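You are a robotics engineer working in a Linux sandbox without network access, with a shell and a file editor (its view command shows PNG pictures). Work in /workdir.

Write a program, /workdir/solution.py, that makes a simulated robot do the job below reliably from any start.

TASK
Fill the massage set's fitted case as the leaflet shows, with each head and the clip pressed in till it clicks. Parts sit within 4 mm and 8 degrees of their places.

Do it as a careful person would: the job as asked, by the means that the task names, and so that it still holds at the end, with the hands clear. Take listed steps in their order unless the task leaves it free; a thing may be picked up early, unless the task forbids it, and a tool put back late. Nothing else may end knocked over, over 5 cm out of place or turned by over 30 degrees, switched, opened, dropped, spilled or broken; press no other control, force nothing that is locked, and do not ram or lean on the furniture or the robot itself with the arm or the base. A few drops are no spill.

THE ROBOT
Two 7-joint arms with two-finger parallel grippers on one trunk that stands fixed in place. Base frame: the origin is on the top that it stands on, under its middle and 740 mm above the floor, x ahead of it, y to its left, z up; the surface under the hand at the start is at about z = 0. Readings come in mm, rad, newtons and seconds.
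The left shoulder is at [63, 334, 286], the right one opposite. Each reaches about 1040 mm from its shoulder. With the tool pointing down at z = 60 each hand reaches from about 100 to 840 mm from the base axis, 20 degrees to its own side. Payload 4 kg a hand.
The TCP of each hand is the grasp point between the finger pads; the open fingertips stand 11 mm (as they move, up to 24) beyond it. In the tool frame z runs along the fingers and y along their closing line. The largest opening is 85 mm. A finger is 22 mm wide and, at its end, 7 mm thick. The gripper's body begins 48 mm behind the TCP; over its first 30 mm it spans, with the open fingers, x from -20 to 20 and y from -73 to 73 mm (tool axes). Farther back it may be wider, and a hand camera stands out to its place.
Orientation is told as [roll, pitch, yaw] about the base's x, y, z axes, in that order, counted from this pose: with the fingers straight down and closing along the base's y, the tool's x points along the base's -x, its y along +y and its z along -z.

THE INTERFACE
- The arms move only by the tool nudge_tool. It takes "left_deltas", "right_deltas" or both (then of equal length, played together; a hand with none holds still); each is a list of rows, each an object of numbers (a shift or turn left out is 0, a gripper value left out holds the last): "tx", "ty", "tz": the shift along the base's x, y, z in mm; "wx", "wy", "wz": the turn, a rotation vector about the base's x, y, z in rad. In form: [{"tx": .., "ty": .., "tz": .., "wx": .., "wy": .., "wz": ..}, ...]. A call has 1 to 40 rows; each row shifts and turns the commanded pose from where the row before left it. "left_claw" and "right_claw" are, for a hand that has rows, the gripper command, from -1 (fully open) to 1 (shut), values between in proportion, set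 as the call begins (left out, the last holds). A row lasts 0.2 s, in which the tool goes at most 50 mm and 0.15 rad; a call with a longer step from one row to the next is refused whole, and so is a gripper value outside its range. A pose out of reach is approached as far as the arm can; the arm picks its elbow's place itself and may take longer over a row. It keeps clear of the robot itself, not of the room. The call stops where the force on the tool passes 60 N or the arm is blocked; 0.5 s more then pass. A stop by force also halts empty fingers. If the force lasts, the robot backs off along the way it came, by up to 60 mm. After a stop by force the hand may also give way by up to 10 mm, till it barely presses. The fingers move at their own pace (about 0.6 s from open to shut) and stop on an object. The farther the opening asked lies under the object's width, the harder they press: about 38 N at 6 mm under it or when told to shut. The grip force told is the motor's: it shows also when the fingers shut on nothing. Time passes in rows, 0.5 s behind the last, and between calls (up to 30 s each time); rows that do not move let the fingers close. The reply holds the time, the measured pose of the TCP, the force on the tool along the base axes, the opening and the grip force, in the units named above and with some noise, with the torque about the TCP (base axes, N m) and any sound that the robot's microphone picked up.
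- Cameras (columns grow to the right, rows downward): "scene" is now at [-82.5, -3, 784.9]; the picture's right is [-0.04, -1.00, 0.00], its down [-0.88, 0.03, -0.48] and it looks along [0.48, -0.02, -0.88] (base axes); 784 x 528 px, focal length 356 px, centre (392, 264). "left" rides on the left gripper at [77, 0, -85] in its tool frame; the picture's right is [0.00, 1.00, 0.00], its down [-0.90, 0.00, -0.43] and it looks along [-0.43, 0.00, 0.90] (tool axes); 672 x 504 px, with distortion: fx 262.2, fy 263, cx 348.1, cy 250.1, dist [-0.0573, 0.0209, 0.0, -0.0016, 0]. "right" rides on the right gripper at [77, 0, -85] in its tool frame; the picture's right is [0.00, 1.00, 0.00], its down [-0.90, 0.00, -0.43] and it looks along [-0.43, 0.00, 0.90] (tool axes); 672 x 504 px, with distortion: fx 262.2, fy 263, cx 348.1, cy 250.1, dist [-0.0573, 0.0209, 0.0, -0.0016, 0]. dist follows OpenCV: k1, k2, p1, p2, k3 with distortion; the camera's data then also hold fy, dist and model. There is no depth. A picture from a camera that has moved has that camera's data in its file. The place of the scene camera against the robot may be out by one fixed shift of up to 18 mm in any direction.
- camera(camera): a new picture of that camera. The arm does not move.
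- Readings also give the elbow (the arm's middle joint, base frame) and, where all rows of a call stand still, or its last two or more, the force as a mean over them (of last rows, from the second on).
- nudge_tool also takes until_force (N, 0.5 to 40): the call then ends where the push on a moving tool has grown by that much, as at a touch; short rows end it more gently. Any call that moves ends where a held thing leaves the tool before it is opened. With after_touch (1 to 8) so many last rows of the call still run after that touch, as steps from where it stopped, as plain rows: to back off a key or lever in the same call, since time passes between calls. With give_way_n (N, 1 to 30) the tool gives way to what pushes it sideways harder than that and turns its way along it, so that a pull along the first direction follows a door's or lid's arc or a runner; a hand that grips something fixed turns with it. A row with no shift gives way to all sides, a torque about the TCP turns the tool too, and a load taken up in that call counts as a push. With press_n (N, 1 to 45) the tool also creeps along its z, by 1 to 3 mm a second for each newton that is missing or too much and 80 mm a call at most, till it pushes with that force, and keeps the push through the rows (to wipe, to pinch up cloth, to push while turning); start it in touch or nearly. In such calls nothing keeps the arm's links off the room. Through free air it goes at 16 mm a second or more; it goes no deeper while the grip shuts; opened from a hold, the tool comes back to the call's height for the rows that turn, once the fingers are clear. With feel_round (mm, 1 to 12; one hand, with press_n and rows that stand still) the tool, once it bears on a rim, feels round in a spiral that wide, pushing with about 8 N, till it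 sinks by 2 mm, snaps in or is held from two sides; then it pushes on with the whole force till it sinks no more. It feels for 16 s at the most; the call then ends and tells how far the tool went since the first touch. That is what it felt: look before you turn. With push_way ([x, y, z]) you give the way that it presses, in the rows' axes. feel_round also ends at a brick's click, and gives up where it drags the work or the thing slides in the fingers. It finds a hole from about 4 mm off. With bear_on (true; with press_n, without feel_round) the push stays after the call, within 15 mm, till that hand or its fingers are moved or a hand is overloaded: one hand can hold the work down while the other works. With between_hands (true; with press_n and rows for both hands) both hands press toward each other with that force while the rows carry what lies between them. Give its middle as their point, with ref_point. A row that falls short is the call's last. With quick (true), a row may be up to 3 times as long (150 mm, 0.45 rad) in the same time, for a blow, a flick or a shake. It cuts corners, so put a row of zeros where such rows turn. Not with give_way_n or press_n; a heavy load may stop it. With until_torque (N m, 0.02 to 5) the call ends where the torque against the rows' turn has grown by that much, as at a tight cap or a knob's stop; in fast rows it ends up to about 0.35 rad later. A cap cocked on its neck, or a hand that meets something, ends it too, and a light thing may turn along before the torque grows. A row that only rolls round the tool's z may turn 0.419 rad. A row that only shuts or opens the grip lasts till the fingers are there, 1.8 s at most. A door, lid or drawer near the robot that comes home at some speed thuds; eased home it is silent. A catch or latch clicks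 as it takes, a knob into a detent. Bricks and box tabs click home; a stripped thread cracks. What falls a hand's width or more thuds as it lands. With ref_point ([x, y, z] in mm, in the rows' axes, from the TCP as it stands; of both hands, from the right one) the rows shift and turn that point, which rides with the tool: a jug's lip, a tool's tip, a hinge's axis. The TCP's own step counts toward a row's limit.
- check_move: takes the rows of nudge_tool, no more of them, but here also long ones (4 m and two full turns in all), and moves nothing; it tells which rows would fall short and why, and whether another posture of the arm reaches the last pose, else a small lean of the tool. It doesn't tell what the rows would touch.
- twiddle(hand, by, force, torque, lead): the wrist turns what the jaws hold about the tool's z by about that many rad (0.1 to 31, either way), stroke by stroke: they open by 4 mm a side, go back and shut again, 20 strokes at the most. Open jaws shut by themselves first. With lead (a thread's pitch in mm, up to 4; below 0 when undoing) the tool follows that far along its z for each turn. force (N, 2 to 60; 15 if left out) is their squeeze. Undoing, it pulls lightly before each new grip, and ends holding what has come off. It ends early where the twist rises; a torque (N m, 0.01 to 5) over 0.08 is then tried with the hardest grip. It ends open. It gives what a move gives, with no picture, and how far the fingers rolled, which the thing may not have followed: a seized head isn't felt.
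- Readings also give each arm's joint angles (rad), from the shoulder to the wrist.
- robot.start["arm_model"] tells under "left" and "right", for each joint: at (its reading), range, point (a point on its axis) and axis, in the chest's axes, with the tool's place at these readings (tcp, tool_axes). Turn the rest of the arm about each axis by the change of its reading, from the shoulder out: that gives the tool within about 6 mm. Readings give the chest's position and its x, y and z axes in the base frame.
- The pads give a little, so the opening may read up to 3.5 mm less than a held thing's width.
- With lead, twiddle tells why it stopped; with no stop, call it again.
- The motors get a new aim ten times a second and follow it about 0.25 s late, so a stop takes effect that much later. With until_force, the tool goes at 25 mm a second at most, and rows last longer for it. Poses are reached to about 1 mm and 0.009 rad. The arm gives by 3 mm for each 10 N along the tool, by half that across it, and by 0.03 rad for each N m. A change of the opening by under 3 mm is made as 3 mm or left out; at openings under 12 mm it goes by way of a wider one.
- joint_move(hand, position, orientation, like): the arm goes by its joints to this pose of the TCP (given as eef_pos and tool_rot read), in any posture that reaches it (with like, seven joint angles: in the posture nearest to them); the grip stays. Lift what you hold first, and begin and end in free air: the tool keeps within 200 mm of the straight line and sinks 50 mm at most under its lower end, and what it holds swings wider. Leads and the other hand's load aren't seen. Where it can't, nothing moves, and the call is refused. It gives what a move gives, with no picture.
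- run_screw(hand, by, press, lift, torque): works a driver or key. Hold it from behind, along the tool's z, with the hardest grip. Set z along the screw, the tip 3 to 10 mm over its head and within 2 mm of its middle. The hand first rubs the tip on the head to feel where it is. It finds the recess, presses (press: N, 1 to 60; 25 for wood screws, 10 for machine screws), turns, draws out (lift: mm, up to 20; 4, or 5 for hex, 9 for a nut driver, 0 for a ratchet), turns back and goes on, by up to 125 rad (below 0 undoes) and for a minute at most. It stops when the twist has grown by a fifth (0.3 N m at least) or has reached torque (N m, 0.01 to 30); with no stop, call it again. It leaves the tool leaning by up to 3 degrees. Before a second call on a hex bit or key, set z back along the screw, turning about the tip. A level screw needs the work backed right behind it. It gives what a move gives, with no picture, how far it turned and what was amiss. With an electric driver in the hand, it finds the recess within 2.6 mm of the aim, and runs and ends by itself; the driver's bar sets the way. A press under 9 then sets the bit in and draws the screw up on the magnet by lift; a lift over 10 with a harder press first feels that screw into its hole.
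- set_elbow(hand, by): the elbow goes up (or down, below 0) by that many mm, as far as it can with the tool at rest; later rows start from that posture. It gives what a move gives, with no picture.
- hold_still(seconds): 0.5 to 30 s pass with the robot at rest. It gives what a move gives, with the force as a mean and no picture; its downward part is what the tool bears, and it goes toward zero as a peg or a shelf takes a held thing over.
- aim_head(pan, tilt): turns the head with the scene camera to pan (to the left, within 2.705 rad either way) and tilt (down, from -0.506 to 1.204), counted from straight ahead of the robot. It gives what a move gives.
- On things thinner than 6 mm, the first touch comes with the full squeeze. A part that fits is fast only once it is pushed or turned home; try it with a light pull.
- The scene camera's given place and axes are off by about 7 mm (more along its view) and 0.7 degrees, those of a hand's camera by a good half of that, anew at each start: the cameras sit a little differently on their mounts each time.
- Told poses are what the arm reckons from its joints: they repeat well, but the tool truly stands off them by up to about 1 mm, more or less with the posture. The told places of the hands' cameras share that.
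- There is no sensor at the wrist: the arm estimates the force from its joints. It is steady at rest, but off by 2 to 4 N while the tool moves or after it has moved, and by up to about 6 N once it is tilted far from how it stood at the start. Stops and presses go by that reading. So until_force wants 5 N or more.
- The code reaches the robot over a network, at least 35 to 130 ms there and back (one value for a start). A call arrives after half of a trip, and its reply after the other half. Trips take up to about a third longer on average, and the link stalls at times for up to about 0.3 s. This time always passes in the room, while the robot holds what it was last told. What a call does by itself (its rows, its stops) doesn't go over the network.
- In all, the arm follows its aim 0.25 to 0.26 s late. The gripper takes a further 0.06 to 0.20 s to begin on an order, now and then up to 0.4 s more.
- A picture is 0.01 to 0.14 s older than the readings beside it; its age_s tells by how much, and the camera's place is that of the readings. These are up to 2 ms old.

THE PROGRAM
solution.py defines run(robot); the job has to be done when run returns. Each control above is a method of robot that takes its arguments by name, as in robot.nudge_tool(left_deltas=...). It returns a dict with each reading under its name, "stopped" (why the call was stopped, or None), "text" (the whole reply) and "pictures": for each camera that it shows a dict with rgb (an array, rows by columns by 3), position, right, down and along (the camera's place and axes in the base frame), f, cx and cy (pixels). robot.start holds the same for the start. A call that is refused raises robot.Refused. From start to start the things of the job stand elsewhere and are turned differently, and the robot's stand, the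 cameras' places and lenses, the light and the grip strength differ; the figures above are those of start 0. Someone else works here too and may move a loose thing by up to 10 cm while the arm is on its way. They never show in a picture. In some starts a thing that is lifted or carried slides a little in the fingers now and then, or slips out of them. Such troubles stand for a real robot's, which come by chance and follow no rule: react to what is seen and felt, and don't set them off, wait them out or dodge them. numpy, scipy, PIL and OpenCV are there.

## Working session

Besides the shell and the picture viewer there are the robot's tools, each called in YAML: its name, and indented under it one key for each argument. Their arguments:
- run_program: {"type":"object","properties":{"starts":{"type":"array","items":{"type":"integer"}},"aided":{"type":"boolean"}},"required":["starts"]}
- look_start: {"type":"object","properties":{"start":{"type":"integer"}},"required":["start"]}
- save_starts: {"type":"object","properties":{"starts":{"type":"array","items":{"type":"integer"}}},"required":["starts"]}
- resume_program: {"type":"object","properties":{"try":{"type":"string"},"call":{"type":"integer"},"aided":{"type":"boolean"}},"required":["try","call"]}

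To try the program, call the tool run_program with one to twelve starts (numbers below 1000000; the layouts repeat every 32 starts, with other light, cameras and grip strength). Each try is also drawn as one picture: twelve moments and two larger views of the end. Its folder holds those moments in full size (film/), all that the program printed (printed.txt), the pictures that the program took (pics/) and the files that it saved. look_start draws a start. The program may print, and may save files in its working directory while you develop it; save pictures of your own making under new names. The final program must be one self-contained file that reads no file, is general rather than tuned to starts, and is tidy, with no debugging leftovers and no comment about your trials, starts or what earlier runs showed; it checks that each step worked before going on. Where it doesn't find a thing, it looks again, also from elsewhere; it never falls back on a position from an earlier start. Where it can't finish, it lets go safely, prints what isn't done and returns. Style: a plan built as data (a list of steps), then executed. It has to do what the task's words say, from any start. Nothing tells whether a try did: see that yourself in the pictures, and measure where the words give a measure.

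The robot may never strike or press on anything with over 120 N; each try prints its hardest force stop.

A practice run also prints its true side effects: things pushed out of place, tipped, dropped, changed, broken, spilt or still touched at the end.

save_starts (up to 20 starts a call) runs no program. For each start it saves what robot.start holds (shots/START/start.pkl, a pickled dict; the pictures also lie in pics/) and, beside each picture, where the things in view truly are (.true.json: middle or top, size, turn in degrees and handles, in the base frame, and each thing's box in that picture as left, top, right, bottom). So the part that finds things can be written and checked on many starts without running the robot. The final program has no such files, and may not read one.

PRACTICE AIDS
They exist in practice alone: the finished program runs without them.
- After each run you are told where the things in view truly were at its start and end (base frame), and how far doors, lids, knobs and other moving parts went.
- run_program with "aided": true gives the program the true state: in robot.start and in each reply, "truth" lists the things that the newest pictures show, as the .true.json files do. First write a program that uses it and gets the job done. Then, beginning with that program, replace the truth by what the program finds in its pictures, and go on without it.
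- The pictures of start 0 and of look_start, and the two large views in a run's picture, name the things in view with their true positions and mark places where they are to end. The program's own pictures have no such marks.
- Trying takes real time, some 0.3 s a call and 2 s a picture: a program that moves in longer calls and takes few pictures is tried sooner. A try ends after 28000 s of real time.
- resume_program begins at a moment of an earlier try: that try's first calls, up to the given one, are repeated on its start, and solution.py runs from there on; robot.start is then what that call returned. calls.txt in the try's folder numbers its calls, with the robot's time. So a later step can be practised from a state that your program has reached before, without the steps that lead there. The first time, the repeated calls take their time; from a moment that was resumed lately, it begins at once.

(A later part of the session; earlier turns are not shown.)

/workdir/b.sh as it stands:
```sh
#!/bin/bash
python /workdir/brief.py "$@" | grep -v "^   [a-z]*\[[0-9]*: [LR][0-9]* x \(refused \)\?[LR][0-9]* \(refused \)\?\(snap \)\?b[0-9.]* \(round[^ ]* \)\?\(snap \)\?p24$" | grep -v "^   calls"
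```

run_program:
  starts: [77,82,83,84,85]
  aided: true

```text
start 77: the program ran to its end; ended at 916 s after 482 calls; force stops 0; side effects: none; picture: runs/028_start77/film.png
truly, at the start (base frame, mm): fitted case middle [385.0, 83.0, 15.0], turned -93.0 degrees; display massage gun middle [316.0, 403.0, 24.0], turned -172.0 degrees; battery pack middle [474.0, 442.0, 18.0], turned -61.0 degrees; charger middle [207.0, -359.0, 32.0], turned -126.0 degrees; oil bottle middle [187.0, -261.0, 38.0], turned 152.0 degrees; ball head middle [325.0, -263.0, 16.0], turned 30.0 degrees; flat head middle [350.0, -180.0, 15.0], turned -2.0 degrees; bullet head middle [512.0, -169.0, 12.0], turned 162.0 degrees; fork head middle [419.0, -179.0, 10.0], turned -80.0 degrees; cushion head middle [380.0, -351.0, 18.0], turned 88.0 degrees; wedge head middle [210.0, -118.0, 11.0], turned -89.0 degrees; dome head middle [417.0, -244.0, 14.0], turned 16.0 degrees; holding clip middle [106.0, 194.0, 10.0], turned 132.0 degrees; leaflet middle [639.0, 97.0, 133.0], turned -88.0 degrees; bulb cage middle [365.0, -475.0, 38.0], turned -90.0 degrees; bulb cage middle [365.0, -565.0, 38.0], turned -90.0 degrees
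truly, at the end (base frame, mm): fitted case middle [384.0, 82.0, 15.0], turned -93.0 degrees; display massage gun middle [359.0, 162.0, 36.0], turned -94.0 degrees; battery pack middle [332.0, 44.0, 30.0], turned -94.0 degrees; charger middle [299.0, -38.0, 44.0], turned -92.0 degrees; oil bottle middle [372.0, -42.0, 50.0], turned 176.0 degrees; ball head middle [475.0, 231.0, 45.0], turned 87.0 degrees; flat head middle [472.0, 179.0, 38.0], turned 156.0 degrees; bullet head middle [469.0, 128.0, 46.0], turned 177.0 degrees; fork head middle [466.0, 77.0, 45.0], turned 87.0 degrees; cushion head middle [463.0, 26.0, 41.0], turned 176.0 degrees; wedge head middle [461.0, -25.0, 45.0], turned 87.0 degrees; dome head middle [458.0, -75.0, 38.0], turned 166.0 degrees; holding clip middle [345.0, 196.0, 39.0], turned 87.0 degrees; leaflet middle [639.0, 97.0, 133.0], turned -88.0 degrees; bulb cage middle [365.0, -475.0, 38.0], turned -90.0 degrees
The case is filled.
calls 482 clock 916.0 real 508 cpu 88

start 82: the program ran to its end; ended at 1066 s after 528 calls; force stops 0; side effects: none; picture: runs/028_start82/film.png
truly, at the start (base frame, mm): fitted case middle [333.0, 158.0, 15.0], turned -95.0 degrees; display massage gun middle [236.0, 558.0, 24.0], turned 141.0 degrees; battery pack middle [411.0, 527.0, 18.0], turned -174.0 degrees; charger middle [408.0, -341.0, 32.0], turned -124.0 degrees; oil bottle middle [549.0, -208.0, 38.0], turned -138.0 degrees; ball head middle [421.0, -228.0, 16.0], turned 14.0 degrees; flat head middle [446.0, -154.0, 15.0], turned -168.0 degrees; bullet head middle [65.0, -182.0, 12.0], turned -57.0 degrees; fork head middle [150.0, -46.0, 10.0], turned -1.0 degrees; cushion head middle [328.0,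 -220.0, 18.0], turned 174.0 degrees; wedge head middle [366.0, -110.0, 11.0], turned 103.0 degrees; dome head middle [313.0, -344.0, 14.0], turned -170.0 degrees; holding clip middle [45.0, 234.0, 10.0], turned 4.0 degrees; leaflet middle [587.0, 106.0, 133.0], turned -88.0 degrees; bulb cage middle [315.0, -425.0, 38.0], turned -90.0 degrees; bulb cage middle [315.0, -515.0, 38.0], turned -90.0 degrees
truly, at the end (base frame, mm): fitted case middle [333.0, 158.0, 15.0], turned -95.0 degrees; display massage gun middle [312.0, 239.0, 36.0], turned -95.0 degrees; battery pack middle [279.0, 120.0, 30.0], turned 85.0 degrees; charger middle [245.0, 38.0, 44.0], turned -95.0 degrees; oil bottle middle [316.0, 34.0, 50.0], turned -127.0 degrees; ball head middle [427.0, 304.0, 45.0], turned 132.0 degrees; flat head middle [423.0, 253.0, 38.0], turned -175.0 degrees; bullet head middle [418.0, 202.0, 46.0], turned -170.0 degrees; fork head middle [414.0, 151.0, 45.0], turned 86.0 degrees; cushion head middle [410.0, 100.0, 41.0], turned -4.0 degrees; wedge head middle [406.0, 50.0, 45.0], turned 85.0 degrees; dome head middle [402.0, -1.0, 38.0], turned -95.0 degrees; holding clip middle [297.0, 273.0, 39.0], turned 86.0 degrees; leaflet middle [587.0, 106.0, 133.0], turned -88.0 degrees
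The case is filled.
calls 528 clock 1065.7 real 557 cpu 97

start 83: the program ran to its end; ended at 861 s after 474 calls; force stops 0; side effects: none; picture: runs/028_start83/film.png
truly, at the start (base frame, mm): fitted case middle [391.0, 169.0, 15.0], turned -87.0 degrees; display massage gun middle [154.0, 517.0, 24.0], turned -10.0 degrees; battery pack middle [542.0, 553.0, 18.0], turned 156.0 degrees; charger middle [125.0, 19.0, 32.0], turned -22.0 degrees; oil bottle middle [267.0, -110.0, 38.0], turned 137.0 degrees; ball head middle [194.0, -195.0, 16.0], turned -28.0 degrees; flat head middle [396.0, -94.0, 15.0], turned 113.0 degrees; bullet head middle [449.0, -276.0, 12.0], turned 47.0 degrees; fork head middle [211.0, 55.0, 10.0], turned -106.0 degrees; cushion head middle [410.0, -182.0, 18.0], turned 85.0 degrees; wedge head middle [257.0, -281.0, 11.0], turned -21.0 degrees; dome head middle [533.0, -195.0, 14.0], turned -115.0 degrees; holding clip middle [418.0, 474.0, 10.0], turned 65.0 degrees; leaflet middle [647.0, 133.0, 133.0], turned -90.0 degrees; bulb cage middle [365.0, -375.0, 38.0], turned -90.0 degrees
truly, at the end (base frame, mm): fitted case middle [391.0, 169.0, 15.0], turned -87.0 degrees; display massage gun middle [359.0, 246.0, 36.0], turned -87.0 degrees; battery pack middle [343.0, 125.0, 30.0], turned -87.0 degrees; charger middle [320.0, 39.0, 44.0], turned -87.0 degrees; oil bottle middle [391.0, 44.0, 50.0], turned 161.0 degrees; ball head middle [465.0, 326.0, 45.0], turned 139.0 degrees; flat head middle [467.0, 275.0, 38.0], turned -169.0 degrees; bullet head middle [470.0, 224.0, 46.0], turned -176.0 degrees; fork head middle [473.0, 173.0, 45.0], turned 93.0 degrees; cushion head middle [476.0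, 122.0, 41.0], turned -177.0 degrees; wedge head middle [478.0, 71.0, 45.0], turned 93.0 degrees; dome head middle [481.0, 21.0, 38.0], turned -164.0 degrees; holding clip middle [340.0, 278.0, 39.0], turned 93.0 degrees; leaflet middle [647.0, 133.0, 133.0], turned -90.0 degrees
The case is filled.
calls 474 clock 861.1 real 501 cpu 86

start 84: the program ran to its end; ended at 884 s after 477 calls; force stops 0; side effects: none; picture: runs/028_start84/film.png
truly, at the start (base frame, mm): fitted case middle [367.0, -33.0, 15.0], turned -91.0 degrees; display massage gun middle [274.0, 342.0, 24.0], turned 143.0 degrees; battery pack middle [511.0, 416.0, 18.0], turned 127.0 degrees; charger middle [312.0, -418.0, 32.0], turned -179.0 degrees; oil bottle middle [518.0, -305.0, 38.0], turned 116.0 degrees; ball head middle [206.0, -432.0, 16.0], turned 23.0 degrees; flat head middle [458.0, -386.0, 15.0], turned -52.0 degrees; bullet head middle [525.0, -414.0, 12.0], turned -63.0 degrees; fork head middle [648.0, -417.0, 10.0], turned -60.0 degrees; cushion head middle [290.0, -362.0, 18.0], turned -168.0 degrees; wedge head middle [499.0, -549.0, 11.0], turned 40.0 degrees; dome head middle [248.0, -261.0, 14.0], turned 161.0 degrees; holding clip middle [497.0, 263.0, 10.0], turned 135.0 degrees; leaflet middle [620.0, -35.0, 133.0], turned -88.0 degrees; bulb cage middle [365.0, -575.0, 38.0], turned -90.0 degrees; bulb cage middle [365.0, -665.0, 38.0], turned -90.0 degrees
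truly, at the end (base frame, mm): fitted case middle [366.0, -34.0, 15.0], turned -91.0 degrees; display massage gun middle [339.0, 48.0, 36.0], turned -92.0 degrees; battery pack middle [315.0, -74.0, 30.0], turned 89.0 degrees; charger middle [286.0, -159.0, 44.0], turned -91.0 degrees; oil bottle middle [360.0, -159.0, 50.0], turned 178.0 degrees; ball head middle [451.0, 118.0, 45.0], turned 133.0 degrees; flat head middle [450.0, 67.0, 38.0], turned 179.0 degrees; bullet head middle [449.0, 16.0, 46.0], turned 180.0 degrees; fork head middle [448.0, -35.0, 45.0], turned 89.0 degrees; cushion head middle [447.0, -86.0, 41.0], turned 176.0 degrees; wedge head middle [447.0, -138.0, 45.0], turned 90.0 degrees; dome head middle [446.0, -188.0, 38.0], turned -171.0 degrees; holding clip middle [323.0, 79.0, 39.0], turned 89.0 degrees; bulb cage middle [365.0, -575.0, 38.0], turned -90.0 degrees; leaflet middle [620.0, -35.0, 133.0], turned -88.0 degrees
The case is filled.
calls 477 clock 884.0 real 491 cpu 84

start 85: the program ran to its end; ended at 928 s after 478 calls; force stops 0; side effects: none; picture: runs/028_start85/film.png
truly, at the start (base frame, mm): fitted case middle [375.0, 88.0, 15.0], turned -92.0 degrees; display massage gun middle [280.0, 450.0, 24.0], turned -6.0 degrees; battery pack middle [442.0, 357.0, 18.0], turned 116.0 degrees; charger middle [159.0, -6.0, 32.0], turned -29.0 degrees; oil bottle middle [143.0, -192.0, 38.0], turned 154.0 degrees; ball head middle [204.0, -373.0, 16.0], turned -45.0 degrees; flat head middle [556.0, -186.0, 15.0], turned 159.0 degrees; bullet head middle [440.0, -184.0, 12.0], turned 59.0 degrees; fork head middle [173.0, 188.0, 10.0], turned -52.0 degrees; cushion head middle [522.0, -419.0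, 18.0], turned -103.0 degrees; wedge head middle [244.0, -193.0, 11.0], turned 142.0 degrees; dome head middle [322.0, -231.0, 14.0], turned 150.0 degrees; holding clip middle [651.0, 374.0, 10.0], turned -42.0 degrees; leaflet middle [623.0, 78.0, 133.0], turned -92.0 degrees; bulb cage middle [365.0, -475.0, 38.0], turned -90.0 degrees; pink shade middle [265.0, -475.0, 9.0], turned -90.0 degrees
truly, at the end (base frame, mm): fitted case middle [375.0, 87.0, 15.0], turned -92.0 degrees; display massage gun middle [349.0, 166.0, 36.0], turned -92.0 degrees; battery pack middle [324.0, 48.0, 30.0], turned 88.0 degrees; charger middle [293.0, -33.0, 44.0], turned -92.0 degrees; oil bottle middle [364.0, -37.0, 50.0], turned 179.0 degrees; ball head middle [462.0, 238.0, 45.0], turned 135.0 degrees; flat head middle [460.0, 187.0, 38.0], turned 96.0 degrees; bullet head middle [458.0, 136.0, 46.0], turned 177.0 degrees; fork head middle [456.0, 85.0, 45.0], turned 89.0 degrees; cushion head middle [455.0, 34.0, 41.0], turned 178.0 degrees; wedge head middle [453.0, -17.0, 45.0], turned 88.0 degrees; dome head middle [451.0, -68.0, 38.0], turned -175.0 degrees; holding clip middle [333.0, 201.0, 39.0], turned 88.0 degrees; leaflet middle [623.0, 78.0, 133.0], turned -92.0 degrees
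The case is filled.
calls 478 clock 927.2 real 505 cpu 83
```

```bash
cd /workdir && ./b.sh 028; ls runs/027_start77; cat runs/027_start77/printed.txt | head -40; cat tmp/f77.py; tail -30 runs/027_start77/calls.txt | cut -c1-200
```

```text
028_start77 stock []
   fork[226: L0 x x R0 b16.9 snap p24
   charger[416: L0 L0 slip? [ 1.5 0.2 12.4 0.8 -2.1 0.4] err [ 0.2 -0.5 2.3] tilt 2/1 L2 b14.8 round[-1.6,1.2,0.1] Rt h0.0
   FINAL OK worst 2.4 unseen 0
028_start82 stock []
   bullet[189: L0 <the bullet is not where it was> FIND[198 found [-0.5 -0.   0.6] tilt90 z0.0 L45 L45 touch L8 x R0 b18.3 snap p24
   cushion[304: L8 x R0 b29.3 round[0.0,4.8,-6.0] <the cushion stays on the rim> R1 b17.3 snap p24
   dome[391: L9 x refused refused R2 b17.8 snap p24
   FINAL OK worst 2.4 unseen 0
028_start83 stock []
   battery[370: L0 L0 b26.6 round[-0.4,-0.3,-2.1] <the battery stays on the rim> L0 b11.8 Rt h-0.1 Rt h-0.2
   FINAL OK worst 2.1 unseen 0
028_start84 stock []
   FINAL OK worst 1.4 unseen 0
028_start85 stock []
   wedge[307: L8 L8 x R1 b17.9 snap p24
   FINAL OK worst 2.8 unseen 0
calls.txt
dbg.txt
film
film.png
log.pkl
pics
printed.txt
rec.pkl
solution.py
Stopping: there is no way on for the fork.
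Not in the case: fork, cushion, wedge, dome, battery, charger, bottle.
FINAL BAD ['fork', 'cushion', 'wedge', 'dome', 'battery', 'charger', 'bottle'] gun 0.3/0/1 clip 0.3/0/0 ball 1.0/1/0 flat 0.5/0/0 bullet 0.8/2/0 fork 
calls 269 clock 568.9 real 460 cpu 129
import sys; sys.path.insert(0,'/workdir')
from t_again import *
j,V,t=state('027_start77','fork',255,265)
w,T=j.search_for('fork',V); j.poses['fork']=T; print(w,T.round(2))
print(j.way_to_take('fork',T), j.way_to_rake('fork'))
s=j.way_to_make_room('fork'); print(s.load.name,s.arm.side,s.end.round(2),s.cost)
del j.poses['wedge']; s.arm.load=s.load; d=j.way_to_set_down(s.arm,s.load); print(d.end[:3,3]); s.arm.load=None; j.poses['wedge']=d.end@d.load.pose
s=j.way_to_take('fork',T); print(s and (s.load.width,s.cost,s.end.round(2)))
240 494.2 s joint_move
241 497.7 s joint_move
242 497.7 s camera
243 503.1 s joint_move
244 503.2 s camera
245 508.6 s joint_move
246 508.6 s camera
247 508.7 s camera
248 515.8 s joint_move
249 515.9 s camera
250 521.4 s joint_move
251 521.4 s camera
252 526.8 s joint_move
253 526.9 s camera
254 526.9 s camera
255 537.0 s hold_still
256 537.1 s camera
257 537.2 s camera
258 537.3 s camera
259 538.2 s joint_move
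260 538.2 s camera
261 543.7 s joint_move
262 543.8 s camera
263 549.3 s joint_move
264 549.4 s camera
265 549.5 s camera
266 568.9 s joint_move
267 568.9 s camera
268 569.0 s camera
269 569.1 s camera
```

```bash
cd /workdir && cat dev.py; cat src/6_*.py
```

```text
# ======================================================================== practice wrapper
import pickle as _pickle, time as _time, traceback as _tb
np.set_printoptions(precision=2, suppress=True, linewidth=220)
_print, _LINES = print, []
def print(*a):
    s = ' '.join(map(str, a)); _LINES.append(s)
    if s.startswith(('FINAL BAD', 'Stopping', 'Not in', 'The case', 'Traceback', 'calls')): _print(s[:1500] if s.startswith('Tr') else s[:150])
class _Spy:
    def __init__(s, robot):
        s.r, s.Refused, s.start, s.log, s.n, s.truth, s.clock = robot, robot.Refused, robot.start, [], 0, {}, 0
        s.keep('start', {}, robot.start)
    def keep(s, name, kw, rep):
        r = dict(rep)
        if 'pictures' in r: r['pictures'] = {c: {k: v for k, v in p.items() if k != 'rgb'} for c, p in r['pictures'].items()}
        s.log.append((s.n, name, kw, r)); s.clock = rep.get('clock', s.clock)
        for t in rep.get('truth', None) or []: s.truth[t['name']] = t
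    def __getattr__(s, name):
        def f(**kw):
            s.n += 1
            try: rep = getattr(s.r, name)(**kw)
            except s.Refused as e:
                s.log.append((s.n, name, kw, {'refused': str(e)})); print('   REFUSED', s.n, name, e); raise
            s.keep(name, kw, rep)
            ex = [l[:200] for l in rep['text'].split('\n') if not l.startswith(('left_', 'right_', 'clock', 'chest', 'head pan', 'truth')) and 'joints allow' not in l and 'by as much as was asked' not in l]
            if ex and name not in ('camera', 'check_move'): print('   TEXT', s.n, name, ex)
            return rep
        return f
_run = run
def run(robot):
    global SPY
    SPY = _Spy(robot); t0 = _time.time()
    try:
        _run(SPY)
        if 'truth' in robot.start: _final()
    except Exception: print(_tb.format_exc())
    finally:
        _pickle.dump(SPY.log, open('log.pkl', 'wb')); _pickle.dump(globals().get('REC'), open('rec.pkl', 'wb'))
        print('calls', SPY.n, 'clock', SPY.clock, 'real', round(_time.time() - t0), 'cpu', round(_time.process_time()))
        open('dbg.txt', 'w').write('\n'.join(_LINES) + '\n')
_KEY = dict(gun='display massage gun', battery='battery pack', charger='charger', bottle='oil bottle', clip='holding clip')
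def _tru(n): return SPY.truth.get(_KEY.get(n, n + ' head'))
def _final():
    SPY.truth = {}
    for c in ('left', 'right', 'scene'): SPY.camera(camera=c)
    c = SPY.truth['fitted case']; C = shift(*c['centre'][:2]) @ turn('z', c['yaw']); out = []; bad = []
    for n, p in PARTS.items():
        t = _tru(n)
        if not t: out.append(n + ' unseen'); continue
        e = np.linalg.norm(carry(C @ p.place, p.middle) - t['centre']); per = {0: 0, 1: 360, 2: 180}[p.turns]
        y = per and abs((t['yaw'] - c['yaw'] + per / 2) % per - per / 2)
        out.append(f"{n} {e:.1f}/{t['tilt']}/{y:.0f}")
        if e > 3.5 or t['tilt'] > 6 or y > 6: bad.append(n)
    print('FINAL', 'BAD ' + str(bad) if bad else 'OK', ' '.join(out))
def _say(*a): print(f'[{SPY.n} {SPY.clock:.0f}s]', *a)
def _wrap(cls, name, before=None, after=None):
    f = getattr(cls, name)
    def g(self, *a, **k):
        b = before(self, *a, **k) if before else None
        r = f(self, *a, **k)
        if after: after(self, r, b, *a, **k)
        return r
    setattr(cls, name, g)
def _err(n, T):
    t = _tru(n); return None if not t else (carry(T, PARTS[n].middle) - t['centre']).round(1)
def _tw(T): return untwist(T) * [1, 1, 1, 57.3, 57.3, 57.3]
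def _lean(T): return round(angle_between(T[:3, 2], -UP))
def _hand(a):
    t = _tru(a.load.name); T = a.tool @ a.load.pose
    return t and f"err {_err(a.load.name, T)} tilt {angle_between(T[:3, 2], UP):.0f}/{t['tilt']}"
if 'Job' in globals():
    _wrap(Arm, 'read', after=lambda s, r, b, rep: setattr(s, 'force', np.array(rep[s.side + '_force'])))
    _wrap(Job, 'take_stock', after=lambda s, r, b: _say('stock', {n: (None if n not in s.poses or _err(n, s.poses[n]) is None else round(float(np.linalg.norm(_err(n, s.poses[n]))))) for n in PARTS}, 'clutter', len(s.clutter)))
    _wrap(Job, 'carry_out', before=lambda s, a, n: _say('=====', n))
    _wrap(Job, 'go_to_start', before=lambda s, k: _say('stroke', k.arm.side, k.load.name, 'at', k.end[:3, 3].round(), 'lean', _lean(k.end), 'w', k.load.width, 'cost', round(k.cost, 1)))
    _wrap(Job, 'hand_over', before=lambda s, g, t: _say('handover', g.end[:3, 3].round(), _tw(inverse(g.end) @ t.end).round()))
    _wrap(Job, 'find_again', before=lambda s, n: _say('FIND AGAIN', n), after=lambda s, r, b, n: _say(' found', _err(n, s.poses[n]), _tru(n)))
    _wrap(Job, 'park', before=lambda s, a, k: _say('park', a.side))
    _wrap(Job, 'feel', after=lambda s, r, b, a, T, **k: (r or apart(a.tool, T)[0] > 1.5) and _say(' feel', k, 'miss', a.tool[:3, 3] - T[:3, 3], 'F', a.force, 'gap', a.gap, r, a.load and f'bottom {(a.tool @ a.load.pose)[2, 3]:.1f}'))
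    def _fits():
        r = ' '.join(_FITS[:3]) + (f' +{len(_FITS) - 3}' if len(_FITS) > 3 else ''); _FITS.clear(); return r
    _FITS = []
    _wrap(Job, 'check_load', before=lambda s, a, v: (_FITS.clear(), a.load.pose)[1], after=lambda s, r, b, a, v: _say(' load', len(v), _fits(), _tw(shift(z=-10) @ a.load.pose @ inverse(b) @ shift(z=10)).round(1), _hand(a), 'gap', a.gap))
    _wrap(Job, 'refit', before=lambda s, k, h: _FITS.clear(), after=lambda s, r, b, k, h: _say(' refit', _fits(), _err(k.load.name, r)))
    _wrap(Job, 'case_in', after=lambda s, r, b, v, a: _say(' case', _tw(inverse(s.case) @ r).round(1)) if apart(s.case, r)[0] > 1.5 else 0)
    _wrap(Job, 'carry_out', after=lambda s, r, b, a, n: _say(' SEAT', n))
    _fit_part = fit_part
    def fit_part(part, T, views, *a, **k):
        r = _fit_part(part, T, views, *a, **k)
        _FITS.append(f'({r.share:.2f} n{r.count} {apart(T, r.pose)[0]:.1f}/{apart(T, r.pose)[1]:.1f})')
        return r
    REC = []
    def _rec(kind, name, T, views, s): REC.extend((getattr(v, 'n', 0), kind, name, T.copy(), v.eye.copy()) for v in views)
    _wrap(Job, 'look', after=lambda s, r, b, c: setattr(r, 'n', SPY.n))
    _wrap(Job, 'check_load', after=lambda s, r, b, a, v: _rec('load', a.load.name, a.tool @ a.load.pose, v, s))
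    _wrap(Job, 'case_in', after=lambda s, r, b, v, a: _rec('case', 'case', r, [v], s))
    _wrap(Job, 'refit', after=lambda s, r, b, k, h: _rec('refit', k.load.name, r, [s.latest[k.arm.side]], s))
# ---------------------------------------------------------------------------- moving about

TABLE = box((-300, 1200), (-1500, 1500), (-100, 0))
ROW_KEYS = ("tx", "ty", "tz", "wx", "wy", "wz")


def rows_between(A, B, step):
    """Equal rows that take the tool from pose A to pose B, each `step` mm long at the most."""
    change = np.r_[B[:3, 3] - A[:3, 3], Rotation.from_matrix(B[:3, :3] @ A[:3, :3].T).as_rotvec()]
    count = int(max(np.linalg.norm(change[:3]) / step, np.linalg.norm(change[3:]) / 0.1)) + 1
    return [dict(zip(ROW_KEYS, (change / count).tolist()))] * count


def tucked(joints):
    """The posture with the same bearing and roll whose hand hangs high over the table."""
    return np.array([joints[0] + 0.7 * joints[2], 0.15, 0, 1.55, 0, 1.44, joints[6]])


class Cell:
    """The robot in its room: what is known to stand where, and moves that keep clear of it."""

    def __init__(self, robot):
        self.robot = robot
        self.arms = {side: Arm(side, robot.start) for side in ("left", "right")}
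        self.fixes = {camera: np.eye(4) for camera in ("scene", *self.arms)}
        self.latest = {}  # the newest view of each camera
        self.case, self.poses = None, {}
        self.walls, self.leaflets = [], []
        self.clicked = False
        self.failed = []  # strokes that went wrong
        self.clutter = [box((-300, 1200), (-1500, 1500), (0, 90))]  # till the table has been looked over

    def other(self, arm):
        return self.arms["right" if arm.side == "left" else "left"]

    def parts(self, but=None):
        return [b.moved(T) for name, T in self.poses.items() if name != but for b in PARTS[name].boxes]

    def darks(self, but=None):
        """The dark things, before which a dark outline does not show."""
        return [b.moved(self.case) for b in CASE_DARKS] + [
            b.moved(T) for name, T in self.poses.items() if name != but and DARK in PARTS[name].colours
            for b in PARTS[name].boxes]

    def place_of(self, name):
        return self.case @ PARTS[name].place

    def is_in_place(self, name):
        return within(self.poses[name], self.place_of(name), 9, 1)

    def over_case(self, point):
        return (np.abs(carry(inverse(self.case), point)) < CASE_BOX.half)[:2].all()

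    def in_workplace(self, point):
        """Whether the point is on the table, and not among the things of the job to the right."""
        return point[0] > -60 and point[1] > self.case[1, 3] - 700

    def scenery(self):
        return self.walls + self.leaflets + [CASE_BOX.moved(self.case)]

    def solids(self, but=None):
        return [TABLE, *STAND, *self.scenery(), *self.clutter, *self.parts(but)]

    def call(self, control, **arguments):
        try:
            reply = getattr(self.robot, control)(**arguments)
        except self.robot.Refused as refusal:
            raise Trouble(f"{control} was refused: {refusal}") from refusal
        if "left_eef_pos" in reply:
            for arm in self.arms.values():
                arm.read(reply)
        self.clicked |= any(sound in str(reply.get("heard")) for sound in ("snap", "click"))
        return reply

    def view(self, camera, picture):
        blockers = STAND + [b for arm in self.arms.values() for b in arm.boxes(arm.joints, arm.gap)]
        self.latest[camera] = View(picture, camera, self.fixes[camera], blockers)
        return self.latest[camera]

    def look(self, camera):
        return self.view(camera, self.call("camera", camera=camera)["pictures"][camera])

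    def foresee(self, arm, tool):
        """The view that the arm's camera would have with the tool at that pose."""
        view = copy.copy(self.latest[arm.side])
        view.eye = tool @ arm.mount @ self.fixes[arm.side]
        view.blockers = STAND + [b.moved(tool) for b in hand_boxes(round(arm.gap))]
        return view

    def nudge(self, arm, rows, **options):
        return self.call("nudge_tool", **{f"{arm.side}_deltas": rows}, **options)

    def set_fingers(self, arm, opening):
        """Opens or shuts the fingers and waits till they are there."""
        self.nudge(arm, [{}] * 5, **{f"{arm.side}_claw": float(np.clip(1 - 2 * opening / OPEN, -1, 1))})

    def slide(self, arm, target, step=30):
        """Moves the tool straight to the target through free air."""
        for _ in range(2):
            reply = self.nudge(arm, rows_between(arm.aim, target, step))
            distance, angle = apart(arm.tool, target)
            arm.aim = target if distance < 1.5 and angle < 1 and not reply["stopped"] else arm.tool
            if reply["stopped"]:
                raise Trouble(f"the {arm.side} hand was stopped: {reply['stopped']}")
            if arm.aim is target:
                return
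        if distance > 3 or angle > 2:
            raise Trouble(f"the {arm.side} hand fell short by {distance:.0f} mm and {angle:.0f} degrees")

    def feel(self, arm, target, force=8, step=5):
        """Moves the tool straight towards the target till it touches something; tells whether it did."""
        way = unit(target[:3, 3] - arm.aim[:3, 3])
        touched = bool(self.nudge(arm, rows_between(arm.aim, target, step), until_force=force)["stopped"])
        arm.aim = pose(touched * ((arm.tool - target)[:3, 3] @ way) * way) @ target
        return touched

    def room(self, arm, joints, solids):
        """How far the whole arm with its load stays from the solids, for each row of joint angles."""
        return np.minimum(arm.room(joints, solids) - 5, hand_room(arm.forward(joints)[0], arm.gap, solids, arm.load))

    def path(self, arm, goal, solids):
        """Postures that lead to the goal, by straight moves of the joints that keep clear; or None."""
        ends = np.array([arm.joints, goal])
        least = self.room(arm, ends, solids) - 2
        stops = [*ends, *map(tucked, ends), tucked(ends.mean(0))]
        for joints, tool in zip(ends, arm.forward(ends)[0]):
            for way in (shift(z=90), shift(-60, 0, 180), pose(-80 * tool[:3, 2])):
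                raised, there = arm.solve(way @ tool, joints[None])
                stops += list(raised[there])
        scatter = np.random.default_rng(len(stops)).uniform(-1, 1, (14, 7)) * (0.8, 0.4, 0.5, 0.4, 0.5, 0.4, 1)
        stops = np.vstack([stops, tucked(ends.mean(0)) + scatter])
        usable = np.r_[True, True, (arm.leeway(stops[2:]) > 0.1) & (self.room(arm, stops[2:], solids) > 20)]
        stops = stops[usable]

        def free(a, b):
            joints = np.linspace(a, b, int((np.abs(b - a) @ (24, 24, 16, 16, 12, 12, 5))) + 3)
            line = arm.forward(joints)[0][:, :3, 3]
            way = unit(line[-1] - line[0])
            if (np.linalg.norm(np.cross(line - line[0], way), axis=1).max() > 170
                    or line[:, 2].min() < min(line[0, 2], line[-1, 2]) - 35):
                return False
            away = np.linalg.norm(line[:, None] - arm.forward(ends)[0][:, :3, 3], axis=2)
            return (self.room(arm, joints, solids) >= np.minimum((least + 0.08 * away).min(1), 18)).all()

        queue, settled = [(0.0, [0])], set()
        while queue:
            cost, trail = heapq.heappop(queue)
            if trail[-1] in settled or (len(trail) > 1 and not free(*stops[trail[-2:]])):
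                continue
            if trail[-1] == 1:
                return stops[trail[1:]]
            settled.add(trail[-1])
            for k in set(range(len(stops))) - settled:
                heapq.heappush(queue, (cost + 1 + np.abs(stops[k] - stops[trail[-1]]).max(), trail + [k]))
        return None

    def follow(self, arm, postures, splits=2):
        """Moves the joints straight from posture to posture; a move that is refused is tried in halves."""
        for joints, tool in zip(postures, arm.forward(postures)[0]):
            try:
                reply = self.call("joint_move", hand=arm.side, position=tool[:3, 3].tolist(), like=joints.tolist(),
                                  orientation=Rotation.from_matrix((tool @ DOWN)[:3, :3]).as_euler("xyz").tolist())
            except Trouble:
                if not splits:
                    raise
                self.follow(arm, np.linspace(arm.joints, joints, 3)[1:], splits - 1)
                continue
            arm.aim = arm.tool if reply["stopped"] else tool
            if reply["stopped"] or apart(arm.tool, tool)[0] > 10:
                raise Trouble(f"the {arm.side} arm did not get through: {reply['stopped']}")

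    def park(self, arm, keep_free):
        """Takes the arm to a high place, away from the boxes."""
        solids = self.solids() + self.other(arm).boxes()
        places = np.array([tucked(arm.joints)] * 60)
        places[:, [0, 1, 6]] = list(product(-arm.sign * np.array([-0.3, 0, 0.3, 0.6, 1.0]), (0.15, -0.2),
                                            (arm.joints[6], -2.4, -1.2, 0, 1.2, 2.4)))
        places[:, 5] -= places[:, 1] - 0.15
        room = self.room(arm, places, keep_free)
        costs = np.abs(places - arm.joints) @ (1, 1, 0, 0, 0, 0, 1) + (40 - room) / 4
        for k in np.argsort(costs):
            if room[k] > 5 and self.room(arm, places[k:k + 1], solids)[0] > 20:
                postures = self.path(arm, places[k], solids)
                if postures is not None:
                    return self.follow(arm, postures)
        raise Trouble(f"the {arm.side} arm can't get out of the way")

    def travel(self, arm, goal, beyond=(), meeting=False):
        """Takes the arm to a posture. The other arm first makes way for it and for the postures beyond."""
        other, solids = self.other(arm), self.solids()
        ends = np.array([goal, *beyond])
        postures = None
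        if meeting or self.room(arm, ends, other.boxes()).min() > 25:
            postures = self.path(arm, goal, solids + other.boxes())
        if postures is None and not meeting:
            alone = self.path(arm, goal, solids)
            if alone is not None:
                trail = np.vstack([arm.joints, alone, ends])
                trail = np.vstack([np.linspace(a, b, 4) for a, b in zip(trail, trail[1:])])
                self.park(other, [b for joints in trail for b in arm.boxes(joints, arm.gap, arm.load)])
                postures = self.path(arm, goal, solids + other.boxes())
        if postures is None:
            raise Trouble(f"there is no free way for the {arm.side} arm")
        self.follow(arm, postures)

    def easiest(self, arm, tool, solids, room=15):
        """The most convenient posture for that pose of the tool as (cost, joints), or None."""
        postures = arm.postures(tool)
        if not len(postures):
            return None
        free = arm.room(postures, solids)
        costs = (0.3 * np.abs(postures - arm.joints).max(1) + 0.8 * np.abs(postures[:, 2]) + (40 - free) / 15
                 + 4 * np.maximum(0.3 - arm.leeway(postures), 0) + 4 * np.maximum(0.4 - np.abs(postures[:, 5]), 0))
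        k = np.argmin(costs + 100 * (free < room))
        return (costs[k], postures[k]) if free[k] >= room else None

    def vantages(self, arm, tools):
        """Those of the tool's poses that the arm can safely take, each as (cost, joints, tool)."""
        solids = self.solids()
        for tool in tools:
            if hand_room([tool], arm.gap, solids, arm.load)[0] > 30:
                found = self.easiest(arm, tool, solids, 25)
                if found:
                    yield (*found, tool)

    # ------------------------------------------------------------------------ getting to know the room

    def find_case_anew(self, views):
        """Finds the case in the views, or else with the head turned."""
        for k, pan in enumerate([None] * len(views) + [0, 0.4, -0.4]):
            if pan is not None:
                self.call("aim_head", pan=pan, tilt=1.1)
            view = views[k] if pan is None else self.look("scene")
            found = find_case(view, self.parts() if self.poses else ())
            if found.good(0.6, 120):
                return levelled(found.pose), view
        raise Trouble("the case is not in sight")

    def take_bearings(self, views, margin):
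        """Calibrates the cameras on the case, then finds the leaflets and the walls."""
        self.case, fixes = calibrate(self.case, views)
        self.fixes.update(fixes)
        feet = find_leaflets(views, [b.frame @ inverse(LEAFLET_BOX.frame) for b in self.leaflets])
        self.leaflets = [Box(foot @ LEAFLET_BOX.frame, LEAFLET_BOX.half, margin) for foot in feet]
        back, left = find_walls(views, self.leaflets + [CASE_BOX.moved(self.case)])
        self.walls = [box((back - margin - 3, back + 900), (-1500, 1500), (0, 1500)),
                      box((-500, 1500), (left - margin - 3, left + 900), (0, 1500))]

    def circle(self, arm, middle, heights, most):
        """Views of a place from up to four sides, from those heights in turn."""
        homeward = unit((arm.points[1] - middle) * (1, 1, 0))
        views, sides = [], [0, 1, 2, 3]
        while sides and len(views) < most:
            options = []
            for side, aside in product(sides, (0, 80, -80, 160, 240)):
                spot = middle + homeward * aside + (0, 0, heights[side % len(heights)])
                for cost, joints, _ in self.vantages(arm, [pose(spot) @ turn("z", 90 * side) @ DOWN]):
                    options.append((cost + abs(aside) / 50, side, joints))
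            if not options:
                break
            _, side, joints = min(options, key=lambda option: option[0])
            sides.remove(side)
            with suppress(Trouble):
                self.travel(arm, joints)
                views.append(self.look(arm.side))
        return views

    def look_over(self, views, points, wanted, most):
        """Further views, each from where it adds most, till the points have been seen well enough."""
        others = self.leaflets + self.walls
        lack = wanted - sum(sight(view, points, others) for view in views) * np.ones(len(points))
        tools = [shift(x, y, 260) @ turn("z", yaw) @ turn("y", -lean) @ DOWN for x, y, yaw, lean in
                 product(range(140, 620, 110), range(-660, 700, 120), range(0, 360, 90), (0, 20))]
        tools = [T for T in tools if np.linalg.norm(points - T[:3, 3], axis=1).min() < 400]
        options = [(arm, joints, sight(self.foresee(arm, tool), points, others)) for arm in self.arms.values()
                   for _, joints, tool in self.vantages(arm, [T for T in tools if T[1, 3] * arm.sign > -100])]
        more = []
        while options and len(more) < most:
            gains = [np.minimum(shown, np.maximum(lack, 0)) @ np.maximum(lack, 0)
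                     / (6 + np.abs(joints - arm.joints).max()) for arm, joints, shown in options]
            if max(gains) < 0.001 * len(points):
                break
            arm, joints, _ = options.pop(int(np.argmax(gains)))
            with suppress(Trouble):
                self.travel(arm, joints)
                more.append(self.look(arm.side))
                lack -= sight(more[-1], points, others)
        return more

    def table_points(self):
        """Points all over the free table, as far as the hands reach."""
        ys = np.arange(min(self.case[1, 3] - 620, -680), 800, 30)
        points = np.array(list(product(range(30, 760, 30), ys, [15])), float)
        return points[clearance(points[:, None], 0, self.scenery() + STAND) > 15]

    def survey(self):
        views = [self.view(camera, picture) for camera, picture in self.robot.start["pictures"].items()]
        self.case, view = self.find_case_anew(sorted(views, key=lambda view: view.camera != "scene"))
        views += [view] * (view not in views)
        self.take_bearings(views, margin=12)
        for arm in self.arms.values():
            views += self.circle(arm, self.case[:3, 3], (170, 240), most=4)
        self.take_bearings(views, margin=2)
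        views += self.look_over(views, self.table_points(), wanted=2, most=8)
        views.append(self.look("scene"))
        self.take_bearings(views, margin=0)
        return views
```

```bash
cd /workdir && cat t_again.py t_stock.py lib.py force.py; sed -n 1,145p src/4_arm.py
```

```text
# t_again.py FOLDER name first last : search_for on the logged views
from lib import *
import pickle
def state(f,name,a,b):
    R=Replay(f); j=Job(R); rec=pickle.load(open(R.f+'/rec.pkl','rb')); V=[]; S=[]; T={}; T0={}
    end=min(n for n,k,_,r in R.log if k in('nudge_tool','check_move'))
    for i,(n,nm,kw,r) in enumerate(R.log):
        if n>b: break
        if 'refused' in r: continue
        if 'left_eef_pos' in r:
            for arm in j.arms.values(): arm.read(r)
        for t in r.get('truth') or []: T[t['name']]=t; T0.setdefault(t['name'],t)
        if r.get('pictures') and (n<end-3 or n>=a):
            for cam,p in R.get(i)['pictures'].items(): v=j.view(cam,p); v.n=n; (V if n>=a else S).append(v)
    j.case=j.find_case_anew([v for v in S if v.camera=='scene'])[0]; j.take_bearings(S[:3],12); j.take_bearings(S,0)
    for v in V: v.eye=v.told@j.fixes[v.camera]
    for n,p in PARTS.items():
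        t=tname(T,n)
        if n!=name and t: j.poses[n]=j.place_of(n) if np.linalg.norm(carry(j.place_of(n),p.middle)-t['centre'])<6 else true_pose(n,t)
    P0={}
    for n,p in PARTS.items():
        t=tname(T0,n)
        if t: P0[n]=true_pose(n,t)
    j.clutter=Search(S,j.scenery()+[b.moved(P) for n,P in P0.items() for b in PARTS[n].boxes]).clutter(); j.taken.add(name)
    return j,V,tname(T,name)
if __name__=='__main__':
    f,name,a=sys.argv[1],sys.argv[2],int(sys.argv[3]); j,V,t=state(f,name,a,max(map(int,sys.argv[4:]))); print(t); p=PARTS[name]; ims=[]
    for b in map(int,sys.argv[4:]):
        DEBUG.clear(); W=[v for v in V if v.n<=b]; t0=time.time(); w,T=j.search_for(name,W); print(b,'->',round(w,2),None if T is None else carry(T,p.middle),round(time.time()-t0),'s')
        for s,g in DEBUG: print('   ',round(s,2),round(g.share,2),g.count,carry(g.pose,p.middle).round(),round(angle_between(g.pose[:3,2],UP)))
    P=true_pose(name,t)
    for Q in (T,P):
        ims+=[overlay(p,Q,v,size=320) for v in sorted(W,key=lambda v:-sight(v,carry(Q,p.middle)[None],())[0])[:6]]
    montage(ims,6,'tmp/a.png')
# t_stock.py FOLDER : what take_stock makes of the logged survey
from t_find3 import *
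def stocked(f):
    c,V,T=surveyed(f); j=Job(Replay(f)); j.case,j.fixes,j.walls,j.leaflets,j.latest=c.case,c.fixes,c.walls,c.leaflets,c.latest; j.arms=c.arms
    j.survey=lambda:V; j.take_stock(); return j,V,T
def plan_view(j,V):
    S=Search(V,[]); num=den=0
    for v,cl in zip(V,S.clear):
        r=lay_out(v,list(cv2.split(show(v).astype(np.float32)))+[cl],0); num=num+np.dstack(r[:3])*r[3][...,None]; den=den+r[3][...,None]
    im=cv2.resize((num/(den+1e-3)).astype(np.uint8),None,fx=2,fy=2)
    for b,col in [(b,(0,0,255)) for b in j.clutter]+[(b,(0,255,0)) for b in j.parts()]+[(b,(255,0,0)) for b in j.scenery()]:
        q=(b.skin(5000)[:,:2]-(XS[0],YS[0]))/2; cv2.polylines(im,[cv2.convexHull(q[:,::-1].round().astype(np.int32))],True,col)
    return im[::-1,::-1]
if __name__=='__main__':
    ims=[]
    for f in sys.argv[1:]:
        j,V,T=stocked(f); print(f,'back',j.walls[0].frame[0,3]-j.walls[0].half[0],'left',j.walls[1].frame[1,3]-j.walls[1].half[1]); ims.append(plan_view(j,V))
    montage(ims,2,'tmp/a.png')
import glob,pickle,time,sys
exec(compile(''.join(open(f).read() for f in sorted(glob.glob('/workdir/src/[0-9]*.py'))),'solution','exec'))
from mont import montage
from truth import truth
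np.set_printoptions(precision=2,suppress=True,linewidth=200)
OFF=dict(ball=180,flat=180,bullet=180,cushion=180,dome=180,fork=270,wedge=270,clip=270,gun=0,battery=0,charger=0,bottle=0)
def tname(T,n): 
    r=[t for k,t in T.items() if n in k.split()]; return r[0] if r else None
def start(s): return pickle.load(open(f'/workdir/shots/{s}/start.pkl','rb'))
def show(v): return np.clip(v.rgb[...,::-1]**.7*160,0,255).astype(np.uint8).copy()
def overlay(part,T,v,z=4,size=400,others=()):
    e=part_edges(part,T,v,2.5,others); c=v.project(carry(T,part.middle)); z=min(z,size/2.3/part.size/v.scale(carry(T,part.middle)))
    M=np.array([[z,0,size/2-c[0]*z],[0,z,size/2-c[1]*z]]); im=cv2.warpAffine(show(v),M,(size,size),flags=cv2.INTER_CUBIC)
    for q,m in zip(v.project(e.points),e.matched()): cv2.circle(im,tuple(np.round(M@[*q,1]).astype(int)),1,(255,255,255) if m else (255,0,255),-1)
    return im
def start_views(s):
    st=start(s); arms=[Arm(h,st) for h in('left','right')]; B=STAND+[b for a in arms for b in a.boxes()]
    return [View(st['pictures'][c],c,np.eye(4),B) for c in('scene','left','right')]
def yawof(T): return np.degrees(np.arctan2(T[1,0],T[0,0]))
import cv2 as _cv
class Replay:
    """Feeds a logged run back to the program."""
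    class Refused(Exception): pass
    def __init__(s,folder):
        s.f=glob.glob(f'/workdir/runs/{folder}*')[0]; s.log=pickle.load(open(s.f+'/log.pkl','rb')); s.i=0; fs=sorted((f for f in glob.glob(s.f+'/pics/*.png') if '/000_' not in f),key=lambda f:int(f.split('/')[-1].split('_')[0])); s.files=dict(zip([n for n,a,k,r in s.log if a=='camera'][::-1],fs[::-1])); s.start=s.get(0); s.truth={}; s.n=0
    def get(s,i):
        n,name,kw,r=s.log[i]; r=dict(r)
        if 'refused' in r: raise s.Refused(r['refused'])
        if 'pictures' in r: r['pictures']={c:dict(p,rgb=_cv.imread(s.files[n] if n else f'{s.f}/pics/000_{c}.png')[...,::-1]) for c,p in r['pictures'].items()}
        return r
    def __getattr__(s,name):
        def f(**kw):
            s.i+=1; s.n=s.i
            if s.i>=len(s.log) or s.log[s.i][1]!=name: raise SystemExit(f'replay differs at {s.i}: {name}')
            return s.get(s.i)
        return f
def logged_views(folder,upto=10**9):
    """A Cell and all views of a run (uncalibrated), with the last truth seen for each thing."""
    R=Replay(folder); c=Cell(R); V=[]; T={}
    for i,(n,name,kw,r) in enumerate(R.log):
        if n>upto: break
        if 'refused' in r: continue
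        r=R.get(i)
        if 'left_eef_pos' in r:
            for a in c.arms.values(): a.read(r)
        for t in r.get('truth') or []: T[t['name']]=t
        for cam,p in r.get('pictures',{}).items(): V.append(c.view(cam,p)); V[-1].n=n
    return c,V,T
def calibrated(folder,upto=10**9):
    """Cell, views (dict by call number) calibrated on the survey, and the truth per call."""
    f=glob.glob(f'/workdir/runs/{folder}*')[0]
    c,V,T=logged_views(folder,upto); log=pickle.load(open(f+'/log.pkl','rb'))
    end=min([n for n,a,k,r in log if a=='nudge_tool']+[10**9])
    S=[v for v in V if v.n<end]
    c.case=levelled(find_case(V[0] if V[0].camera=='scene' else [v for v in V if v.camera=='scene'][0]).pose)
    for _ in range(2): c.case,fx=calibrate(c.case,S)
    for v in V: v.eye=v.told@fx[v.camera]
    c.fixes.update(fx)
    return c,{v.n:v for v in V},{n:{t['name']:t for t in r.get('truth') or []} for n,a,k,r in log}
def true_pose(n,t):
    p=PARTS[n]; rest=p.rests[0] if t['tilt']>45 or len(p.rests)==1 else np.eye(4)
    T=p.resting(t['centre'][:2],t['yaw']+OFF[n],rest); T[2,3]+=t['foot_top_z'][0]; return T

# ---- practice only: force the rare branches
_RAKED, _HUNG = set(), set()
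_adv = Job.advance
def _advance(self, action, name):
    arm = next((a for a in self.arms.values() if a.load), None)
    if arm is None and name in ('gun', 'clip', 'bullet', 'fork', 'battery', 'bottle') and name not in _RAKED and name in self.poses:
        for a in self.arms.values(): self.withdraw(a)
        _RAKED.add(name); r = self.way_to_rake(name); print('FORCED RAKE', name, r and r[1].round())
        if r: return self.rake(*r)
    if arm and name in ('ball', 'wedge', 'cushion') and name not in _HUNG and self.way_in(arm, arm.load):
        for a in self.arms.values(): self.withdraw(a)
        _HUNG.add(name); keep = PARTS[name].rests; PARTS[name].rests = []
        try: s = self.way_to_set_down(arm, arm.load)
        finally: PARTS[name].rests = keep
        print('FORCED HANG', name, s and s.end.round(2).tolist())
        if s: return self.set_down(s)
    return _adv(self, action, name)
Job.advance = _advance
# ---------------------------------------------------------------------------- the arms

DOWN = pose(axes=np.diag([-1.0, 1, -1]))  # the tool pointing straight down
OPEN = 85
STAND = [box((-28, 28), (-28, 28), (0, 20), 20), box((-100, 70), (-25, 25), (85, 105)),
         capsule((0, 0, 0), (0, 0, 85), 20), capsule((0, 0, 105), (-40, 0, 430), 20)]
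STAND += [b for y in (-332, 332) for b in (capsule((60, y, 0), (60, y, 286), 48),
                                           capsule((60, y, 285), (60, y, 287), 68))]


def tip_reach(gap):
    """How far the fingertips stand beyond the TCP at that opening."""
    return min(24.0, np.sqrt(57.15 ** 2 - (gap / 2 - 4.9) ** 2) - 32.04)


@lru_cache(None)
def hand_boxes(gap):
    """The hand in the tool's frame: the four boxes of the fingers' ends come first."""
    tip, half = tip_reach(gap), gap / 2
    layers = [(11, half, half + 7, tip - 37.5, tip), (9, half + 7, half + 13, tip - 40, tip - 7),
              (18, half + 1, half + 34, tip - 58, tip - 36), (18, 20, 72, -92, tip - 50)]
    return [box((-x, x), (s * a, s * b), (low, high)) for x, a, b, low, high in layers for s in (-1, 1)] + [
        box((-20, 20), (-42, 42), (-112, -48)), box((66, 102), (-15, 15), (-116, -76)),
        box((37, 75), (-15, 15), (-125, -100)), box((35, 88), (-46, 46), (-168, -122)),
        box((-57, -35), (-20, 20), (-122, -83))]


@lru_cache(None)
def hand_skin(gap):
    return np.vstack([b.skin(11 if k < 4 else 22) for k, b in enumerate(hand_boxes(gap))])


@dataclass
class Load:
    """A held part and its pose in the tool's frame."""
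    name: str
    pose: np.ndarray
    width: float
    misses: tuple = ()  # the tool's poses at which it did not go in

    def boxes(self, tool):
        return [b.moved(tool @ self.pose) for b in PARTS[self.name].boxes]


class Arm:
    """One arm's kinematics, and its state as last read."""

    def __init__(self, side, start):
        model, chest = start["arm_model"][side], np.array(start["chest position"])
        self.side, self.sign = side, 1 if side == "left" else -1
        self.zero = np.array(model["at"])
        self.low, self.high = np.array(model["range"]).T
        self.points, self.axes = np.array(model["point"]) + chest, unit(np.array(model["axis"]))
        self.crosses = np.array([np.cross(np.eye(3), axis) for axis in self.axes])
        self.home = pose(np.array(model["tcp"]) + chest, squared_up(np.array(model["tool_axes"]).T))
        self.load = None
        self.read(start)
        self.aim = self.tool  # the commanded pose
        self.mount = inverse(self.tool) @ camera_pose(start["pictures"][side])

    def read(self, reply):
        axes = Rotation.from_euler("xyz", reply[f"{self.side}_tool_rot"]).as_matrix()
        self.tool = pose(reply[f"{self.side}_eef_pos"], axes) @ DOWN
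        self.joints = np.array(reply[f"{self.side}_joint angles"])
        self.gap = float(reply[f"{self.side}_finger_gap"])

    def forward(self, joints):
        """For rows of joint angles: the tool's poses, and the joints' places and axes."""
        T = np.tile(np.eye(4), (len(joints), 1, 1))
        R, offset = T[:, :3, :3].copy(), T[:, :3, 3].copy()
        points, axes = np.zeros((2, len(joints), 7, 3))
        for k, cross in enumerate(self.crosses):
            points[:, k], axes[:, k] = R @ self.points[k] + offset, R @ self.axes[k]
            angle = (joints[:, k] - self.zero[k])[:, None, None]
            R = R @ (np.eye(3) + np.sin(angle) * cross + (1 - np.cos(angle)) * (cross @ cross))
            offset = points[:, k] - R @ self.points[k]
        T[:, :3, :3], T[:, :3, 3] = R, offset
        return T @ self.home, points, axes

    def solve(self, target, joints, hold_swivel=False):
        """Moves each row of joint angles till the tool is at the target; tells which get there."""
        for _ in range(25):
            tools, points, axes = self.forward(joints)
            turns = Rotation.from_matrix(target[:3, :3] @ tools[:, :3, :3].transpose(0, 2, 1)).as_rotvec()
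            miss = np.c_[(target[:3, 3] - tools[:, :3, 3]) / 400, turns]
            if np.abs(miss).max() < 5e-4:
                break
            J = np.concatenate([np.cross(axes, tools[:, None, :3, 3] - points) / 400, axes], 2)
            J[:, 2] *= not hold_swivel
            step = (J @ np.linalg.solve(J.transpose(0, 2, 1) @ J + 1e-4 * np.eye(6), miss[..., None]))[..., 0]
            joints = joints + step / np.maximum(np.abs(step).max(1, keepdims=True) / 0.6, 1)
        return joints, np.abs(miss).max(1) < 2e-3

    def postures(self, target):
        """Joint angles with the elbow up that put the tool at the target."""
        wrist = carry(target, (0, 0, -309)) - self.points[1]
        swivels = np.array([0, -0.4, 0.4, -0.8, 0.8, -1.25, 1.25])
        bearing = -np.arctan2(wrist[1], wrist[0])
        seeds = np.array([(bearing - 0.7 * s, 0.4, s, 1.6, 0, 1.1, 0) for s in swivels])
        left = target[:3, :3].T @ self.forward(seeds)[0][:, :3, :3]
        seeds[:, 6] -= np.arctan2(left[:, 1, 0] - left[:, 0, 1], left[:, 0, 0] + left[:, 1, 1])
        joints, there = self.solve(target, seeds, hold_swivel=True)
        joints = (joints + np.pi) % (2 * np.pi) - np.pi
        return joints[there & (self.leeway(joints) > 0.06) & (joints[:, 1] > -0.9)]

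    def leeway(self, joints):
        """How far the joints are from their limits."""
        return np.minimum(joints - self.low, self.high - joints).min(-1)

    def links(self, joints):
        """The tool's poses, and the links as (ends, other ends, radius)."""
        tools, points, axes = self.forward(joints)
        shoulder, elbow, wrist = points[:, 1], points[:, 3], points[:, 5]
        return tools, [(0.6 * shoulder + 0.4 * elbow, elbow, 48), (elbow, wrist, 44),
                       (elbow - 20 * axes[:, 3], elbow + 20 * axes[:, 3], 48),
                       (wrist - 10 * axes[:, 5], wrist + 10 * axes[:, 5], 42),
                       (wrist, (tools @ (0, 0, -135, 1))[:, :3], 38)]

    def boxes(self, joints=None, gap=None, load=None):
        """The arm as it stands, or as it would with those joints, opening and load."""
        if joints is None:
            joints, gap, load = self.joints, self.gap, self.load
        tools, links = self.links(joints[None])
        tool = self.tool if joints is self.joints else tools[0]
        return ([capsule(a[0], b[0], radius) for a, b, radius in links]
                + [capsule(self.points[1], links[0][0][0], 48)]
                + [b.moved(tool) for b in hand_boxes(round(gap))] + (load.boxes(tool) if load else []))

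    def room(self, joints, solids):
        """How far the links stay from the solids, for each row of joint angles."""
        links = self.links(joints)[1]
        counts = [int(np.linalg.norm(a[0] - b[0]) / 35) + 2 for a, b, _ in links]
        balls = [np.linspace(a, b, n, axis=1) for (a, b, _), n in zip(links, counts)]
        return clearance(np.concatenate(balls, 1), np.repeat([r for _, _, r in links], counts), solids)


def hand_room(tools, gap, solids, load=None):
    """How far the hand and its load stay from the solids, for each of the tool's poses."""
    skin = hand_skin(round(gap))
    if load:
        skin = np.vstack([skin, carry(load.pose, PARTS[load.name].skin)])
    tools = np.asarray(tools)
    return clearance(skin @ tools[:, :3, :3].transpose(0, 2, 1) + tools[:, None, :3, 3], 0, solids)
```

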